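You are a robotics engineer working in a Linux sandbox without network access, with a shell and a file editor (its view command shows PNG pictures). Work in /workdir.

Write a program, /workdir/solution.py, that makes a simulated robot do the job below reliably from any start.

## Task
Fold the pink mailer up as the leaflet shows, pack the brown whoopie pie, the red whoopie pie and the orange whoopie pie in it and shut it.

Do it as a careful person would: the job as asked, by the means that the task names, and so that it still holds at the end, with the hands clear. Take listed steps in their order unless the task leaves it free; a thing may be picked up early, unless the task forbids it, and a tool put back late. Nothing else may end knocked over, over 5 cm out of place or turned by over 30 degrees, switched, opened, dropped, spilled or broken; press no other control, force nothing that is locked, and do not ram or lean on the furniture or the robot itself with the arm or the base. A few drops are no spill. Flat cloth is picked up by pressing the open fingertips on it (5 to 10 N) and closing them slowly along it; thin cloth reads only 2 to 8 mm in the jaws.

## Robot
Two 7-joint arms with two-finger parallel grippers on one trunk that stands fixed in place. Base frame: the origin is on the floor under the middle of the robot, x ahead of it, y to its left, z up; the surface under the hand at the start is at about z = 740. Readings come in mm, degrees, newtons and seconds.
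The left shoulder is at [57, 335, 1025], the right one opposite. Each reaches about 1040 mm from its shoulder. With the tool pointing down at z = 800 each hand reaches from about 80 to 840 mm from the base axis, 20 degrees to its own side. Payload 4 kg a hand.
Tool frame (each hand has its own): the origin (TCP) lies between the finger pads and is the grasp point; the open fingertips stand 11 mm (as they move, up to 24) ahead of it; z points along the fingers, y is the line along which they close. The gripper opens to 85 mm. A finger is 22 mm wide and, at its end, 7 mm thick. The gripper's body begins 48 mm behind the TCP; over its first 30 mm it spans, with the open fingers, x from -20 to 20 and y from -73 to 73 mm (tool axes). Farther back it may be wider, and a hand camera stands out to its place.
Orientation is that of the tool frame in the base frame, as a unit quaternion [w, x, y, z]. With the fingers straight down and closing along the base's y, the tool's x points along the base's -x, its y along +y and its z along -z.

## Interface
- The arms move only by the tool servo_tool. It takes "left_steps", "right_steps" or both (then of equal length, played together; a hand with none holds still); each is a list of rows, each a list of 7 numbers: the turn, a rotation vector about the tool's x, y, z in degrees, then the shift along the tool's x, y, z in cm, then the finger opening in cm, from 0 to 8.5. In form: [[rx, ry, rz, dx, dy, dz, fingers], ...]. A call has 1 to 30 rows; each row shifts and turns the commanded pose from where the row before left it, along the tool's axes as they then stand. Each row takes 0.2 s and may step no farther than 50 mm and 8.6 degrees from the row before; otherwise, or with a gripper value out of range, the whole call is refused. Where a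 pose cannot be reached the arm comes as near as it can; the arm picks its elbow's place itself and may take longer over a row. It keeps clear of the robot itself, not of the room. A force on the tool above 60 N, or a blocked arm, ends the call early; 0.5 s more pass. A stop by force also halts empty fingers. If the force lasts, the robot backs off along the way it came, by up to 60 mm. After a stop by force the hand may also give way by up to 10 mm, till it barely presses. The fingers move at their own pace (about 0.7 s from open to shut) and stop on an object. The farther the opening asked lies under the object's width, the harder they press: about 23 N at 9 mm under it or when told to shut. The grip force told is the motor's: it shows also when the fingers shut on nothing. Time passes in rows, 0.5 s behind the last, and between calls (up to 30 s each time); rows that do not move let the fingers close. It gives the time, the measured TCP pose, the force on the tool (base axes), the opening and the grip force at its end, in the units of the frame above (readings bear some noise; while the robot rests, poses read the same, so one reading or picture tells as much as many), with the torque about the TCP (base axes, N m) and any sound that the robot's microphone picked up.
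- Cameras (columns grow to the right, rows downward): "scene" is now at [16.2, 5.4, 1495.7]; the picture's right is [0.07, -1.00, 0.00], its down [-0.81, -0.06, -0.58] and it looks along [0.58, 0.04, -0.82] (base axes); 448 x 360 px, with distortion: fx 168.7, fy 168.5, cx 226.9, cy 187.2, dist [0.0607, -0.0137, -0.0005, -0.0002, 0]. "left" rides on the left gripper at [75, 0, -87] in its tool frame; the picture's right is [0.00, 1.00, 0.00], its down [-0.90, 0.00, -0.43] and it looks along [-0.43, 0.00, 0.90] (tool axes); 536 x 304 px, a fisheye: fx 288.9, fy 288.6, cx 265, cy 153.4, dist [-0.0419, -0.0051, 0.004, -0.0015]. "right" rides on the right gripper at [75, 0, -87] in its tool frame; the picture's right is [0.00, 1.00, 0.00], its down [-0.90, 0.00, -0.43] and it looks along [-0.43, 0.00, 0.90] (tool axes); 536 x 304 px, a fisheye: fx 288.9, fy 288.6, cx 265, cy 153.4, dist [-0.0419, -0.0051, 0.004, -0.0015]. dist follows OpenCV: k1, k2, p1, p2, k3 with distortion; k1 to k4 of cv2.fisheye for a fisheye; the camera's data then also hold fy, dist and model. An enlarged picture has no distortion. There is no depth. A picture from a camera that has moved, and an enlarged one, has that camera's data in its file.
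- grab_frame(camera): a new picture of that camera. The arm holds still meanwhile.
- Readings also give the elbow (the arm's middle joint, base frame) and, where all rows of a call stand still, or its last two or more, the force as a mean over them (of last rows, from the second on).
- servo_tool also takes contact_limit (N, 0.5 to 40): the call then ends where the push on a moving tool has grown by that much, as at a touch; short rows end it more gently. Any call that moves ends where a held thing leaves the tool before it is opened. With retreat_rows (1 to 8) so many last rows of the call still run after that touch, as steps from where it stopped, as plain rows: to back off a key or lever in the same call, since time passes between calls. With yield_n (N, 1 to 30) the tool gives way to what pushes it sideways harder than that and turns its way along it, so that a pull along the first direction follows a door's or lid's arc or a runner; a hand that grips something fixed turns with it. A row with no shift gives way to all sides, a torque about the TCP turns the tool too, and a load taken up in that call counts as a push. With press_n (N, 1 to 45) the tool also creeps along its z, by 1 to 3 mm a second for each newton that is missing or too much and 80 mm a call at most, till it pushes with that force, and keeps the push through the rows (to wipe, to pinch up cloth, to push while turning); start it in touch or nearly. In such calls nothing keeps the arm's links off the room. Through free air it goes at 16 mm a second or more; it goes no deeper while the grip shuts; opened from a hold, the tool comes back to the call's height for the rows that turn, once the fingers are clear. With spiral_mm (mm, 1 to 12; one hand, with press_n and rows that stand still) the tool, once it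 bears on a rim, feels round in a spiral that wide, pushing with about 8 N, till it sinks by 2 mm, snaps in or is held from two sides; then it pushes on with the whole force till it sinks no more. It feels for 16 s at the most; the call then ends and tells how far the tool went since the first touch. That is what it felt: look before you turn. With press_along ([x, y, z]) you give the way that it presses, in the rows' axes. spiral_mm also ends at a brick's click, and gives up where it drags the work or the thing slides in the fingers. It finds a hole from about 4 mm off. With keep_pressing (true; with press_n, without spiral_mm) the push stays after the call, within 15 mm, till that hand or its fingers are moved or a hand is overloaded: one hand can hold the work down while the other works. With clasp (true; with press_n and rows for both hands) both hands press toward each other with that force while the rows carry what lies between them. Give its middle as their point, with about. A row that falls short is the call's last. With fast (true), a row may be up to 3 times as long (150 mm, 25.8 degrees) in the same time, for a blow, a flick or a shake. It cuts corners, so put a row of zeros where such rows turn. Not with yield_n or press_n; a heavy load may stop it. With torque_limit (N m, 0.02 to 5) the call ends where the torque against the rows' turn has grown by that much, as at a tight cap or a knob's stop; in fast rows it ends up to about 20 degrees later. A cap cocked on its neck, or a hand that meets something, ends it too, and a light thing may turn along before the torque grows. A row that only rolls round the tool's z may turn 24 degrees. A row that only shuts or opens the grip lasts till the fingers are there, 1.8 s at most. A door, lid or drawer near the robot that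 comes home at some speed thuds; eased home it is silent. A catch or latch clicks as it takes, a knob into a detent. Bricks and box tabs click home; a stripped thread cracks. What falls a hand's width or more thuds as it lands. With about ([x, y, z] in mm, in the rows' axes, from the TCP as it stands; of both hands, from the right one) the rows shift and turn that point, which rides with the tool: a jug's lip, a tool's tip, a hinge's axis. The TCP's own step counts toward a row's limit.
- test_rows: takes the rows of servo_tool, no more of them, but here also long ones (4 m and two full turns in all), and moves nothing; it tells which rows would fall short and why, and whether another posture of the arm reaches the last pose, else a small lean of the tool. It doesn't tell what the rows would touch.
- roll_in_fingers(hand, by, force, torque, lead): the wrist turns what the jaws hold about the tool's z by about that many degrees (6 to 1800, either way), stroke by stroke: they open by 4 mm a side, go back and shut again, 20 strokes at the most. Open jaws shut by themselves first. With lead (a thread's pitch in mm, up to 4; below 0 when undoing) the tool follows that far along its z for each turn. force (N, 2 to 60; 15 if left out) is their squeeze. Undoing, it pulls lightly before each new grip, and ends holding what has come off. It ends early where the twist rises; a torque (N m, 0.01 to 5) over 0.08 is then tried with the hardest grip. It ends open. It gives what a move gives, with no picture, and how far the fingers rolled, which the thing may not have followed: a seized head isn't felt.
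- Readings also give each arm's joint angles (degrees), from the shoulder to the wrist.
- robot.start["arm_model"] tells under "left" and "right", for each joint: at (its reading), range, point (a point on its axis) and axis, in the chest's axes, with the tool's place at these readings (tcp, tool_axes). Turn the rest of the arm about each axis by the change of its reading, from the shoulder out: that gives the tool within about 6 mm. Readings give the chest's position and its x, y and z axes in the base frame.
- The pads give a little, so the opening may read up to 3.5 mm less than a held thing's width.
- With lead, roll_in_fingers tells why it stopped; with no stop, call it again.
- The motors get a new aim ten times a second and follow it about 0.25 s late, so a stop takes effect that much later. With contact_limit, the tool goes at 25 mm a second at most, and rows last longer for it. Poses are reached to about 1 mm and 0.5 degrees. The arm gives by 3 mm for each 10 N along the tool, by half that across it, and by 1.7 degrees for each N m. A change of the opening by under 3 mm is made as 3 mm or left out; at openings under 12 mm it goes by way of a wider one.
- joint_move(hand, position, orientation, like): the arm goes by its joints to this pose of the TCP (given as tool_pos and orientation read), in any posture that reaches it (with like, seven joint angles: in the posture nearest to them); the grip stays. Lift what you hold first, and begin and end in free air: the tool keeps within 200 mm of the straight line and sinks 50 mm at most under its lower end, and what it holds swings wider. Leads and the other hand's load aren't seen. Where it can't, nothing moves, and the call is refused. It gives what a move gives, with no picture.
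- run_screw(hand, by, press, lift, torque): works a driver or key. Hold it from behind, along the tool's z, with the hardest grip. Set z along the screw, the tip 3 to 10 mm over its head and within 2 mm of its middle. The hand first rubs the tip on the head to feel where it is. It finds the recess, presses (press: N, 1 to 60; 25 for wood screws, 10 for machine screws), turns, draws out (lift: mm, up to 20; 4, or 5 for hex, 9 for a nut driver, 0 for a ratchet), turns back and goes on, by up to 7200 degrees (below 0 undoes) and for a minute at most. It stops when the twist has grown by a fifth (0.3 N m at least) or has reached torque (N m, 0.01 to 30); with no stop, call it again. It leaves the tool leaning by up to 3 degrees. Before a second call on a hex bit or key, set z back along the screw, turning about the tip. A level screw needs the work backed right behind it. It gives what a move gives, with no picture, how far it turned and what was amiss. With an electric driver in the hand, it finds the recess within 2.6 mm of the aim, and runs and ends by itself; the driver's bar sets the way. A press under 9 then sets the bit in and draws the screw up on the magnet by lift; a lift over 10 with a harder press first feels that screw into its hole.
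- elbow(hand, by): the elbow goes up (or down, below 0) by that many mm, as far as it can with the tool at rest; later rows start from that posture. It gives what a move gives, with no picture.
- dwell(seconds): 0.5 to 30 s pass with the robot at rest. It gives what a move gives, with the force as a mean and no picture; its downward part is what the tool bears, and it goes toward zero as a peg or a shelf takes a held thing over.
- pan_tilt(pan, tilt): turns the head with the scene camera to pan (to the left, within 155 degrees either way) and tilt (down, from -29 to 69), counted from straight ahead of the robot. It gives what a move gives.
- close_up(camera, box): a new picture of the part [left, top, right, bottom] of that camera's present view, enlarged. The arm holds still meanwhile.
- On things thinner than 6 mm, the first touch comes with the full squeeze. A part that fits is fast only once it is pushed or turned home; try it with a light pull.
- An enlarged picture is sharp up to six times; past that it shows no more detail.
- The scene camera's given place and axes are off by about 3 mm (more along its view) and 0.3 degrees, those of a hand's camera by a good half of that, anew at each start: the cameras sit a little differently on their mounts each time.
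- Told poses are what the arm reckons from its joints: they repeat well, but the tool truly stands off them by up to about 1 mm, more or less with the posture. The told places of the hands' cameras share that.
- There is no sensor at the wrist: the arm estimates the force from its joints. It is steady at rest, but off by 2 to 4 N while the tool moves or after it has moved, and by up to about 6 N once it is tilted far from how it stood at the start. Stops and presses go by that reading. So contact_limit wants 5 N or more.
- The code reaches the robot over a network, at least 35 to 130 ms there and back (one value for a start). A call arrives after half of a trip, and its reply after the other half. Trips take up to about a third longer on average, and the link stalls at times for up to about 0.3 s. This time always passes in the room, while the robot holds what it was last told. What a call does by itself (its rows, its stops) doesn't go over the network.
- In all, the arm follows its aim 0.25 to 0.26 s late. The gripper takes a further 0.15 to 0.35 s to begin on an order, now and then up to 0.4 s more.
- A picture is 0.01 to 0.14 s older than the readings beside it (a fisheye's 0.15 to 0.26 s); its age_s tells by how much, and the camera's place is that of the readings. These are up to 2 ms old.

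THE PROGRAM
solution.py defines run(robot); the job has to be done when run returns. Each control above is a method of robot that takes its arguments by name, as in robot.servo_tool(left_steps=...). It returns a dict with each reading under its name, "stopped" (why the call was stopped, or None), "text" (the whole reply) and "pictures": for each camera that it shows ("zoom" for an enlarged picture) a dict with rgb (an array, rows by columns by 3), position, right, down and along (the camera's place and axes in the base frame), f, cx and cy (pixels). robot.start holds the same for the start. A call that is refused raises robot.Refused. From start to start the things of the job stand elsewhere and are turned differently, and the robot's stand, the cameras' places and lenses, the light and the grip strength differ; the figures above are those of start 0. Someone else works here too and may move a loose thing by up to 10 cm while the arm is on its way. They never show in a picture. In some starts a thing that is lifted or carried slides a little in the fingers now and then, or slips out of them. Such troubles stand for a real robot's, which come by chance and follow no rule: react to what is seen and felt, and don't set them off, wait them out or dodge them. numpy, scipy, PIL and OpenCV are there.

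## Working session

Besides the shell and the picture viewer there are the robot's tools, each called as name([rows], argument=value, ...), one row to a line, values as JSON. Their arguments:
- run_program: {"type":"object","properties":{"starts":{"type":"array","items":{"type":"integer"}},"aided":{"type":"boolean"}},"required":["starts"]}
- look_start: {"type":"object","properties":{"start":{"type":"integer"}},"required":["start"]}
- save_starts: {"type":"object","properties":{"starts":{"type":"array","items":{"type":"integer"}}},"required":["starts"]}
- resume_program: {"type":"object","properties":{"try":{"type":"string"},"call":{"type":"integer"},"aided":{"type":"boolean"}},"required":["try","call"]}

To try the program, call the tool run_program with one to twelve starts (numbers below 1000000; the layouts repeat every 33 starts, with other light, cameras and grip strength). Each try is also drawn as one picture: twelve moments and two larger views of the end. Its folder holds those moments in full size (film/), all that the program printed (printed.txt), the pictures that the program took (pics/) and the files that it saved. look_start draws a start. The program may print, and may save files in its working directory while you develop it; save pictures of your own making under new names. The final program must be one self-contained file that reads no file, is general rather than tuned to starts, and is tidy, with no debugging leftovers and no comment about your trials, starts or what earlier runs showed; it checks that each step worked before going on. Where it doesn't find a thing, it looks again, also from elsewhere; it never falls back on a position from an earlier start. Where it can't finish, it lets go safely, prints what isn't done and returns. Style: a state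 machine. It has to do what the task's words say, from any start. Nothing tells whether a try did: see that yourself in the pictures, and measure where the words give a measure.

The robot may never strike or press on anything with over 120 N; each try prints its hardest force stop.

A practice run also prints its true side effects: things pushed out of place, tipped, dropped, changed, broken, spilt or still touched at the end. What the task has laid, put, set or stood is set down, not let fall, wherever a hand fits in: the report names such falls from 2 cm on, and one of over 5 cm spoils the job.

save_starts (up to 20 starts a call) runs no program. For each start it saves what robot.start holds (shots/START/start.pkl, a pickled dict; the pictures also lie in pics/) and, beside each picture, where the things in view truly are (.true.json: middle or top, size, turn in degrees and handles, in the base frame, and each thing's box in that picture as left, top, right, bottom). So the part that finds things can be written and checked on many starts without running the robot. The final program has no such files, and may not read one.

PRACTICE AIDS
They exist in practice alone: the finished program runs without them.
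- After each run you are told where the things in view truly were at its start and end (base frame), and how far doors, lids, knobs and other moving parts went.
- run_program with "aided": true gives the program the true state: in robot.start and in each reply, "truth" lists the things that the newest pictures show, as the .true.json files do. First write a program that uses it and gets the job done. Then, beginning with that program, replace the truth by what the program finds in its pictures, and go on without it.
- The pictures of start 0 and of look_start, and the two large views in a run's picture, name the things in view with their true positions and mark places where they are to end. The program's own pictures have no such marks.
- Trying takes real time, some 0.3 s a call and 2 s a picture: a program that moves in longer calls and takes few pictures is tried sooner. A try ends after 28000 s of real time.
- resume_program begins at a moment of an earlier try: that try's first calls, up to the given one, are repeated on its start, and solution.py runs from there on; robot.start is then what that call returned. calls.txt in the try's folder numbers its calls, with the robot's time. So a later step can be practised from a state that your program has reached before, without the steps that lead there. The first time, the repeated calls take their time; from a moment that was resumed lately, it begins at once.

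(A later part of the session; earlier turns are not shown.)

```bash
cd /workdir && ls -la . src dev
```

```text
.:
total 80
drwxr-xr-x 10 agent agent  4096 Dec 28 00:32 .
drwxr-xr-x 22 root  root   4096 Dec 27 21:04 ..
drwxr-xr-x  2 agent agent  4096 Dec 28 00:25 __pycache__
drwxr-xr-x  2 agent agent  4096 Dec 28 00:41 dev
drwxr-xr-x  2 agent agent  4096 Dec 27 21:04 pics
drwxr-xr-x 55 agent agent  4096 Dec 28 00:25 runs
drwxr-xr-x 35 agent agent  4096 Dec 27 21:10 shots
-rw-r--r--  1 agent agent 27640 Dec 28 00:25 solution.py
drwxr-xr-x  2 agent agent  4096 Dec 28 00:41 src
drwxr-xr-x  3 agent agent  4096 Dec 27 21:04 start0
drwxr-xr-x  2 agent agent  4096 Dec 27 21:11 view

dev:
total 140
drwxr-xr-x  2 agent agent  4096 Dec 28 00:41 .
drwxr-xr-x 10 agent agent  4096 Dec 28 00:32 ..
-rw-r--r--  1 agent agent  5799 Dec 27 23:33 clear.py
-rw-r--r--  1 agent agent  1344 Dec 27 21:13 e1.py
-rw-r--r--  1 agent agent  1155 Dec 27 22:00 e10.py
-rw-r--r--  1 agent agent   629 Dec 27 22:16 e11.py
-rw-r--r--  1 agent agent  1192 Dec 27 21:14 e2.py
-rw-r--r--  1 agent agent  1577 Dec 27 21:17 e3.py
-rw-r--r--  1 agent agent  2096 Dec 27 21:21 e4.py
-rw-r--r--  1 agent agent  1456 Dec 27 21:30 e5.py
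-rw-r--r--  1 agent agent   749 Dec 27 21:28 e6.py
-rw-r--r--  1 agent agent  1250 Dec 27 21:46 e7.py
-rw-r--r--  1 agent agent  1379 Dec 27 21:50 e8.py
-rw-r--r--  1 agent agent   737 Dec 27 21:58 e9.py
-rw-r--r--  1 agent agent  3272 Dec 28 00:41 fake.py
-rw-r--r--  1 agent agent  1064 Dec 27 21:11 geo.py
-rw-r--r--  1 agent agent   943 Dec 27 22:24 handview.py
-rw-r--r--  1 agent agent  2086 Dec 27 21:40 kin.py
-rw-r--r--  1 agent agent  4191 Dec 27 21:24 lib0.py
-rw-r--r--  1 agent agent  7812 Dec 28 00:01 lib1.py
-rwxr-xr-x  1 agent agent   143 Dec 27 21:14 log.sh
-rw-r--r--  1 agent agent   242 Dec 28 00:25 m.py
-rwxr-xr-x  1 agent agent   109 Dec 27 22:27 mk.sh
-rw-r--r--  1 agent agent  1028 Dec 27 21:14 mont.py
-rw-r--r--  1 agent agent  1592 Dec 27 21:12 rect.py
-rw-r--r--  1 agent agent 19586 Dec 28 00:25 s1.py
-rw-r--r--  1 agent agent   760 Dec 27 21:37 tables.py
-rw-r--r--  1 agent agent  1333 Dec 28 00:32 vis.py

src:
total 60
drwxr-xr-x  2 agent agent  4096 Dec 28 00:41 .
drwxr-xr-x 10 agent agent  4096 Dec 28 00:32 ..
-rw-r--r--  1 agent agent  1262 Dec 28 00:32 a_head.py
-rw-r--r--  1 agent agent  6964 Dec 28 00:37 b_model.py
-rw-r--r--  1 agent agent 12037 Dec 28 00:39 c_vision.py
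-rw-r--r--  1 agent agent  7776 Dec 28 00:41 e_arms.py
-rw-r--r--  1 agent agent 19384 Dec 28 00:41 g_work.py
```

```bash
cd /workdir && cat src/a_head.py src/b_model.py src/c_vision.py
```

```text
"""Fold the pink mailer, pack the three whoopie pies in it and shut it.

The program is a state machine (see Job.STATES). Every state first looks at the mailer, then works on
it with one hand while the other holds it, and then checks what came of it.

Units are mm, degrees, newtons and seconds. The mailer's frame has its origin on the table under the
middle of the floor panel, X to its right, Y toward the lid and Z up.
"""
import cv2
import numpy as np
from scipy.spatial.transform import Rotation

LEFT, RIGHT = "left", "right"
HANDS = (LEFT, RIGHT)
SIDE = {LEFT: -1, RIGHT: 1}
OTHER = {LEFT: RIGHT, RIGHT: LEFT}
TABLE_HEIGHT = 740.0


class Trouble(Exception):
    """A step did not come out as it should."""


def vec(*values):
    return np.array(values, float)


def sin(degrees):
    return np.sin(np.radians(degrees))


def cos(degrees):
    return np.cos(np.radians(degrees))


def unit(v):
    return v / (np.linalg.norm(v, axis=-1, keepdims=True) + 1e-12)


def wrap(degrees):
    return (degrees + 180) % 360 - 180


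def rotation(vector):
    """Matrix of a rotation vector given in degrees."""
    return cv2.Rodrigues(np.radians(np.asarray(vector, float)))[0]


def turn_z(degrees):
    return rotation((0, 0, degrees))


EX, EY, EZ = np.eye(3)


# ---------------------------------------------------------------------------------------------------
# The mailer: flat panels joined by creases
# ---------------------------------------------------------------------------------------------------

HALF_CARD = 1.5


def arc_points(centre, radius, angles):
    return [(centre[0] + radius * cos(a), centre[1] + radius * sin(a)) for a in angles]


def die_line():
    """Each panel's parent and outline in the flat blank. The crease runs from the last point to the first."""
    flap = [(87.5, 209)] + arc_points((67.5, 240.7), 20, range(0, 91, 30))
    notch = arc_points((0, -109.5), 11, range(0, 181, 30))
    panels = {
        "floor": (None, [(-103.3, -51.5), (103.3, -51.5), (103.3, 51.5), (-103.3, 51.5)]),
        "front": ("floor", [(100, -51.5), (100, -109.5), *notch, (-100, -109.5), (-100, -51.5)]),
        "back": ("floor", [(100, 51.5), (100, 109.7), (-100, 109.7), (-100, 51.5)]),
        "lid": ("back", [(92.5, 109.7), (92.5, 209), (-92.5, 209), (-92.5, 109.7)]),
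        "flap": ("lid", flap + [(-x, y) for x, y in flap[::-1]]),
    }
    ear = [(100, 55), (147.5, 55), (147.5, 91.5), (121, 106.3), (100, 107.7)]
    for hand in HANDS:
        halves = {
            "outer": ("floor", [(103.3, -53), (161.3, -53), (161.3, 53), (103.3, 53)]),
            "top": (hand + " outer", [(161.3, -49), (168, -49), (168, 49), (161.3, 49)]),
            "inner": (hand + " top", [(168, -49), (224.7, -46), (224.7, -9), (227, -9), (227, 9), (224.7, 9),
                                      (224.7, 46), (168, 49)]),
            "front ear": ("front", [(x, -y) for x, y in ear]),
            "back ear": ("back", ear),
            "wing": ("lid", [(92, 112), (106, 116), (118, 124), (130, 137), (141, 156), (141, 185), (92, 203)]),
        }
        for name, (parent, outline) in halves.items():
            panels[hand + " " + name] = (parent, [(SIDE[hand] * x, y) for x, y in outline])
    return {name: (parent, np.array(outline, float)) for name, (parent, outline) in panels.items()}


class Pattern:
    """The blank's panels, with points along their cut edges and creases."""

    CORNER = vec(-240, -120)
    SPACING = 6.0

    def __init__(self):
        panels = die_line()
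        self.names = list(panels)
        self.parent = [parent and self.names.index(parent) for parent, _ in panels.values()]
        self.outline = [outline for _, outline in panels.values()]
        self.masks = np.zeros((len(panels), 400, 480), np.uint8)
        self.pivot, self.axis = [], []
        for mask, outline in zip(self.masks, self.outline):
            cv2.fillPoly(mask, [np.round((outline - self.CORNER) * 8).astype(np.int32)], 1, shift=3)
            axis = unit(vec(*(outline[0] - outline[-1]), 0))
            away = vec(*(outline.mean(0) - outline[0]), 0)
            self.pivot.append(vec(*outline[0], HALF_CARD))
            self.axis.append(axis * np.sign(np.cross(axis, away)[2]))
        rows = [row for k in range(len(panels)) for row in self.border(k)]
        self.panel, self.point, self.outward, self.creased = (np.array(column) for column in zip(*rows))
        self.along = np.cross(EZ, self.outward)

    def border(self, k):
        """Points round panel k, leaving out those on the creases of the panels that hang on it."""
        outline = self.outline[k]
        sense = np.sign(cv2.contourArea(outline.astype(np.float32), oriented=True))
        children = [j for j, parent in enumerate(self.parent) if parent == k]
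        for i, (a, b) in enumerate(zip(outline, np.roll(outline, -1, 0))):
            outward = sense * np.cross(unit(vec(*(b - a), 0)), EZ)
            creased = k > 0 and i == len(outline) - 1
            count = int(np.linalg.norm(b - a) / self.SPACING + 0.3)
            for share in (np.arange(count) + 0.5) / max(count, 1):
                point = vec(*(a + share * (b - a)), HALF_CARD)
                if not any(self.covers(j, point + reach * outward) for j in children for reach in (1, 3)):
                    yield k, point, outward, creased

    def covers(self, k, points):
        cell = np.clip(np.round(points[..., :2] - self.CORNER), 0, (479, 399)).astype(int)
        return self.masks[k][cell[..., 1], cell[..., 0]] > 0

    def family(self, name):
        """Numbers of a panel and of all that hang on it."""
        members = [self.names.index(name)]
        for k, parent in enumerate(self.parent):
            if parent in members:
                members.append(k)
        return members


PATTERN = Pattern()


class Mailer:
    """Where the mailer stands and how far each crease is folded."""

    def __init__(self, x, y, yaw, z, folds=None):
        self.x, self.y, self.yaw, self.z = x, y, yaw, z
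        self.folds = dict.fromkeys(PATTERN.names[1:], 0.0) if folds is None else dict(folds)

    def moved(self, x, y, yaw):
        return Mailer(x, y, yaw, self.z, self.folds)

    def changed(self, steps):
        """A copy with steps added to x, y, yaw or folds."""
        copy = self.moved(self.x + steps.get("x", 0), self.y + steps.get("y", 0), self.yaw + steps.get("yaw", 0))
        for name in steps.keys() & copy.folds.keys():
            copy.folds[name] += steps[name]
        return copy

    @property
    def origin(self):
        return vec(self.x, self.y, self.z)

    @property
    def axes(self):
        return turn_z(self.yaw)

    def world(self, points):
        return self.origin + np.asarray(points, float) @ self.axes.T

    def local(self, points):
        return (np.asarray(points, float) - self.origin) @ self.axes

    def frames(self):
        """Rotations and shifts that take each panel from the flat blank to the base frame."""
        turns, shifts = [self.axes], [self.origin]
        for k, name in enumerate(PATTERN.names[1:], 1):
            fold, pivot, parent = rotation(PATTERN.axis[k] * self.folds[name]), PATTERN.pivot[k], PATTERN.parent[k]
            turns.append(turns[parent] @ fold)
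            shifts.append(turns[parent] @ (pivot - fold @ pivot) + shifts[parent])
        return np.array(turns), np.array(shifts)

    def place(self, panels, points):
        """Base-frame places of points of the flat blank."""
        turns, shifts = self.frames()
        return np.einsum("nij,nj->ni", turns[panels], points) + shifts[panels]

    def first_hit(self, eye, targets, skip=None):
        """Distance from the eye to the first panel on the way through each target."""
        rays = unit(targets - eye)
        nearest = np.full(len(rays), np.inf)
        for k, (turn, shift) in enumerate(zip(*self.frames())):
            start, ways = (eye - shift) @ turn, rays @ turn
            reach = (HALF_CARD - start[2]) / (ways[:, 2] + 1e-9)
            hit = (reach > 0) & PATTERN.covers(k, start + reach[:, None] * ways)
            if skip is not None:
                hit &= skip != k
            nearest = np.where(hit, np.minimum(nearest, reach), nearest)
        return nearest


# ---------------------------------------------------------------------------------------------------
# Pictures, and fitting the mailer to them
# ---------------------------------------------------------------------------------------------------

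PINK = 0.22  # (red + blue) / 2 over green, less one, of the card once the table is made grey


def table_colour(rgb):
    """The commonest bright, nearly grey colour of a picture."""
    pixels = cv2.blur(rgb.astype(np.float32), (5, 5))[::2, ::2].reshape(-1, 3) + 1
    tint = np.log(pixels[:, (0, 2)] / pixels[:, 1:2])
    usable = (pixels[:, 1] > 0.6 * np.percentile(pixels[:, 1], 95)) & (np.abs(tint).max(1) < 0.25)
    if usable.sum() < 100:
        return vec(180, 180, 180)
    pixels, tint = pixels[usable], tint[usable]
    counts, reds, blues = np.histogram2d(*tint.T, bins=50, range=[(-0.25, 0.25)] * 2)
    i, j = np.unravel_index(cv2.GaussianBlur(counts, (0, 0), 1.2).argmax(), counts.shape)
    return np.median(pixels[np.abs(tint - (reds[i], blues[j])).max(1) < 0.04], axis=0)


class Camera:
    """What is learnt of a camera: its colour cast and how it sits on its mount."""

    def __init__(self, name):
        self.name = name
        self.grey = None
        self.error = np.zeros(6)  # shift (mm) and turn (degrees) in the camera's own axes
        self.doubt = vec(3, 3, 5, 0.3, 0.3, 0.3) * (1 if name == "scene" else 0.6)


class View:
    """One picture with its camera's place."""

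    def __init__(self, picture, camera):
        if camera.grey is None:
            camera.grey = table_colour(picture["rgb"])
        self.camera, self.picture = camera, picture
        self.rgb = (picture["rgb"] / camera.grey).astype(np.float32)
        self.size = vec(*self.rgb.shape[1::-1])
        self.focal = vec(picture["f"], picture.get("fy", picture["f"]))
        self.centre = vec(picture["cx"], picture["cy"]) - 0.5
        self.told_axes = np.column_stack([picture[key] for key in ("right", "down", "along")])
        smooth = cv2.GaussianBlur(self.rgb, (0, 0), 0.7)
        self.magenta = (smooth[..., 0] + smooth[..., 2]) / 2 - smooth[..., 1]
        self.green = smooth[..., 1] + 0.04
        self.pinkness = self.magenta / self.green / PINK

    @property
    def eye(self):
        return self.picture["position"] + self.told_axes @ self.camera.error[:3]

    @property
    def axes(self):
        return self.told_axes @ rotation(self.camera.error[3:])

    def distort(self, q):
        """Picture coordinates, over the focal length, of directions in the camera's axes."""
        model, k = self.picture.get("model"), self.picture.get("dist")
        if model == "fisheye":
            radius = np.linalg.norm(q[..., :2], axis=-1, keepdims=True) + 1e-9
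            angle = np.minimum(np.arctan2(radius, q[..., 2:]), 1.5)
            return q[..., :2] / radius * angle * np.polyval([*k[::-1], 1], angle ** 2)
        flat = q[..., :2] / np.maximum(q[..., 2:], 1e-3)
        if model != "radial":
            return flat
        a, b = flat[..., 0], flat[..., 1]
        square = np.minimum(a * a + b * b, 4)
        gain = np.polyval([k[4], k[1], k[0], 1], square)
        return np.stack([a * gain + 2 * k[2] * a * b + k[3] * (square + 2 * a * a),
                         b * gain + k[2] * (square + 2 * b * b) + 2 * k[3] * a * b], -1)

    def project(self, points):
        return self.distort((points - self.eye) @ self.axes) * self.focal + self.centre

    def rays(self, pixels):
        """Base-frame directions through pixels."""
        wanted = (np.asarray(pixels, float) - self.centre) / self.focal
        guess = wanted.copy()
        for _ in range(12):
            radius = np.linalg.norm(guess, axis=-1, keepdims=True) + 1e-9
            depth = radius / np.tan(radius) if self.picture.get("model") == "fisheye" else np.ones_like(radius)
            q = np.concatenate([guess, depth], -1)
            guess = guess + 0.9 * (wanted - self.distort(q))
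        return unit(q) @ self.axes.T

    def on_level(self, pixels, height):
        rays = self.rays(pixels)
        return self.eye + rays * (height - self.eye[2]) / np.minimum(rays[..., 2:], -1e-3)

    def shows(self, pixels, margin=3):
        return ((pixels > margin) & (pixels < self.size - 1 - margin)).all(-1)

    @staticmethod
    def sample(layer, pixels):
        flat = pixels.reshape(-1, 2).astype(np.float32)
        padded = np.zeros((-(-max(len(flat), 1) // 1024) * 1024, 2), np.float32)
        padded[:len(flat)] = np.clip(flat, -1e4, 1e4)
        values = cv2.remap(layer, padded.reshape(-1, 1024, 2), None, cv2.INTER_LINEAR)
        return values.reshape(-1, *layer.shape[2:])[:len(flat)].reshape(pixels.shape[:-1] + layer.shape[2:])


class Edges:
    """The points of the mailer at which a view should show pink on one side only."""

    def __init__(self, view, mailer, panels=None):
        chosen = np.ones(len(PATTERN.panel), bool) if panels is None else np.isin(PATTERN.panel, panels)
        panel, creased = PATTERN.panel[chosen], PATTERN.creased[chosen]
        turns, eye = mailer.frames()[0][panel], view.eye
        middle = mailer.place(panel, PATTERN.point[chosen])
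        outward, along = (np.einsum("nij,nj->ni", turns, v[chosen]) for v in (PATTERN.outward, PATTERN.along))
        sight, normal = unit(eye - middle), turns[:, :, 2]
        across = unit(np.cross(along, sight))
        across *= np.sign((across * outward).sum(1))[:, None]
        facing = (normal * sight).sum(1)
        offset = HALF_CARD * np.where(creased[:, None], across, np.sign(facing)[:, None] * normal)
        place = middle + offset
        distance = np.linalg.norm(place - eye, axis=1)
        pixel = view.project(place)
        band = ~creased & ((outward * sight).sum(1) > 0.55)  # the corrugated cut edge is turned to the camera
        clear = np.isinf(mailer.first_hit(eye, place + 2 * across))
        clear &= np.isinf(mailer.first_hit(eye, place + 4 * across))
        valid = view.shows(pixel) & (np.abs(facing) > 0.15) & (band | clear)
        for shift in (-3, 2.5):
            valid &= mailer.first_hit(eye, place + shift * across, panel) > distance - 3
        self.view, self.panel = view, panel[valid]
        self.point = (PATTERN.point[chosen] + np.einsum("nij,ni->nj", turns, offset))[valid]
        self.pixel = pixel[valid]
        self.tangent = view.project((place + along)[valid]) - self.pixel
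        step = view.project((place + across)[valid]) - self.pixel
        normal = unit(self.tangent[:, ::-1] * (1, -1))
        scale = (normal * step).sum(1)
        self.normal, self.scale = normal * np.sign(scale)[:, None], np.abs(scale)  # scale: pixels per mm

    def measure(self, reach):
        """Look up to reach mm to either side of each point for the end of the pink."""
        view = self.view
        pitch = np.maximum(0.5, self.scale / 3)[:, None]
        half = int(np.ceil(reach * (self.scale[:, None] / pitch).max(initial=1))) + 4
        shifts = np.arange(-half, half + 1) * pitch
        pixels = self.pixel[:, None] + shifts[..., None] * self.normal[:, None]
        lanes = pixels + vec(-2, -1, 0, 1, 2)[:, None, None, None] * self.tangent[:, None]
        magenta, green = (view.sample(layer, lanes).mean(0) for layer in (view.magenta, view.green))
        inside, outside = magenta[:, :-8], np.minimum(magenta[:, 8:], magenta[:, 7:-1])
        fall = magenta[:, 3:-5] - magenta[:, 5:-3]
        gap = shifts[:, 4:-4] / self.scale[:, None]
        good = (inside > 0.45 * PINK * green[:, :-8]) & (outside < 0.5 * inside) & (fall > 0.2 * inside)
        good &= (np.abs(gap) < reach) & view.shows(pixels[:, :-8], 0) & view.shows(pixels[:, 8:], 0)
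        good &= (fall >= np.roll(fall, 1, 1)) & (fall > np.roll(fall, -1, 1))
        best = np.where(good, np.abs(gap), np.inf).argmin(1)
        rows = np.arange(len(best))
        before, peak, after = (fall[rows, np.clip(best + k, 0, fall.shape[1] - 1)] for k in (-1, 0, 1))
        fine = np.clip(0.5 * (before - after) / np.minimum(before - 2 * peak + after, -1e-6), -1, 1)
        self.found = good[rows, best]
        self.seen = self.pixel + (shifts[rows, best + 4] + fine * pitch[:, 0])[:, None] * self.normal
        return self

    def misses(self, mailer):
        """How far outside the model's edges the seen edges lie, in mm."""
        pixel = self.view.project(mailer.place(self.panel, self.point))
        return (((self.seen - pixel) * self.normal).sum(1) / self.scale)[self.found]

    def noise(self):
        return np.hypot(0.45, 0.3 / self.scale[self.found])


def fit(views, mailer, doubts, reaches=(9, 5, 3, 2), panels=None, cameras=()):
    """Adjust the mailer's figures named in doubts, and the cameras' mounts, till its edges match the views.

    Returns the mailer and how uncertain each figure remains.
    """
    names = list(doubts)
    prior = np.concatenate([[doubts[name] for name in names], *(camera.doubt for camera in cameras)])
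    state = np.concatenate([np.zeros(len(names)), *(camera.error for camera in cameras)])

    def apply(values):
        for k, camera in enumerate(cameras):
            camera.error = values[len(names) + 6 * k:][:6].copy()
        return mailer.changed(dict(zip(names, values)))

    def misses(values):
        model = apply(values)
        return np.concatenate([e.misses(model) for e in edges])

    for reach in reaches:
        model = apply(state)
        edges = [Edges(view, model, panels).measure(reach) for view in views]
        noise = np.concatenate([e.noise() for e in edges])
        miss = misses(state)
        slopes = np.column_stack([(miss - misses(state + 0.05 * step)) / 0.05 for step in np.eye(len(state))])
        step = np.zeros(len(state))
        for width in np.geomspace(reach, 0.25 * reach, 6):
            weight = 0.25 / noise ** 2 / (1 + ((miss - slopes @ step) / np.maximum(width, 1.5 * noise)) ** 2) ** 2
            information = slopes.T @ (slopes * weight[:, None]) + np.diag(prior ** -2.0)
            step = np.linalg.solve(information, slopes.T @ (weight * miss) - state / prior ** 2)
        state = state + step
    return apply(state), dict(zip(names, np.sqrt(np.diag(np.linalg.inv(information)))))


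def agreement(views, mailer, panels=None, reach=1.8):
    """How many edge points are seen where the model has them, and how many are in view."""
    edges = [Edges(view, mailer, panels).measure(reach) for view in views]
    return sum(int(e.found.sum()) for e in edges), sum(len(e.found) for e in edges)


def search(view, mailer, span, turn):
    """The place, within span mm and turn degrees of the mailer's, where its shape best covers the pink."""
    pink = cv2.GaussianBlur(np.clip(2 * view.pinkness - 1, -1, 1).astype(np.float32), (0, 0), 1.0)
    pink[view.green < 0.2] *= 0.3
    pink = np.pad(pink[1:-1, 1:-1], 1)
    best = mailer
    for pitch, notch in ((12, 6), (4, 2)):
        frames = best.frames()[0][PATTERN.panel]
        border = best.place(PATTERN.panel, PATTERN.point)
        outward = np.einsum("nij,nj->ni", frames, PATTERN.outward)
        inner, outer = border - 1.2 * pitch * outward, border + 1.2 * pitch * outward
        free = np.isinf(best.first_hit(view.eye, outer))
        inner, outer = (best.local(points[free][::2]) for points in (inner, outer))
        steps = np.arange(-(span // pitch), span // pitch + 1) * pitch
        shifts = np.stack(np.meshgrid(steps, steps, 0), -1).reshape(-1, 1, 3)
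        top, centre = -np.inf, best
        for yaw in centre.yaw + np.arange(-(turn // notch), turn // notch + 1) * notch:
            turned = centre.moved(centre.x, centre.y, yaw)
            inside, outside = (view.sample(pink, view.project(turned.world(points) + shifts))
                               for points in (inner, outer))
            scores = (np.minimum(inside, -outside) + 0.5 * (inside - outside)).mean(1)
            if scores.max() > top:
                top, best = scores.max(), turned.moved(*(turned.origin + shifts[scores.argmax(), 0])[:2], yaw)
        span, turn = 12, 6
    return best
```

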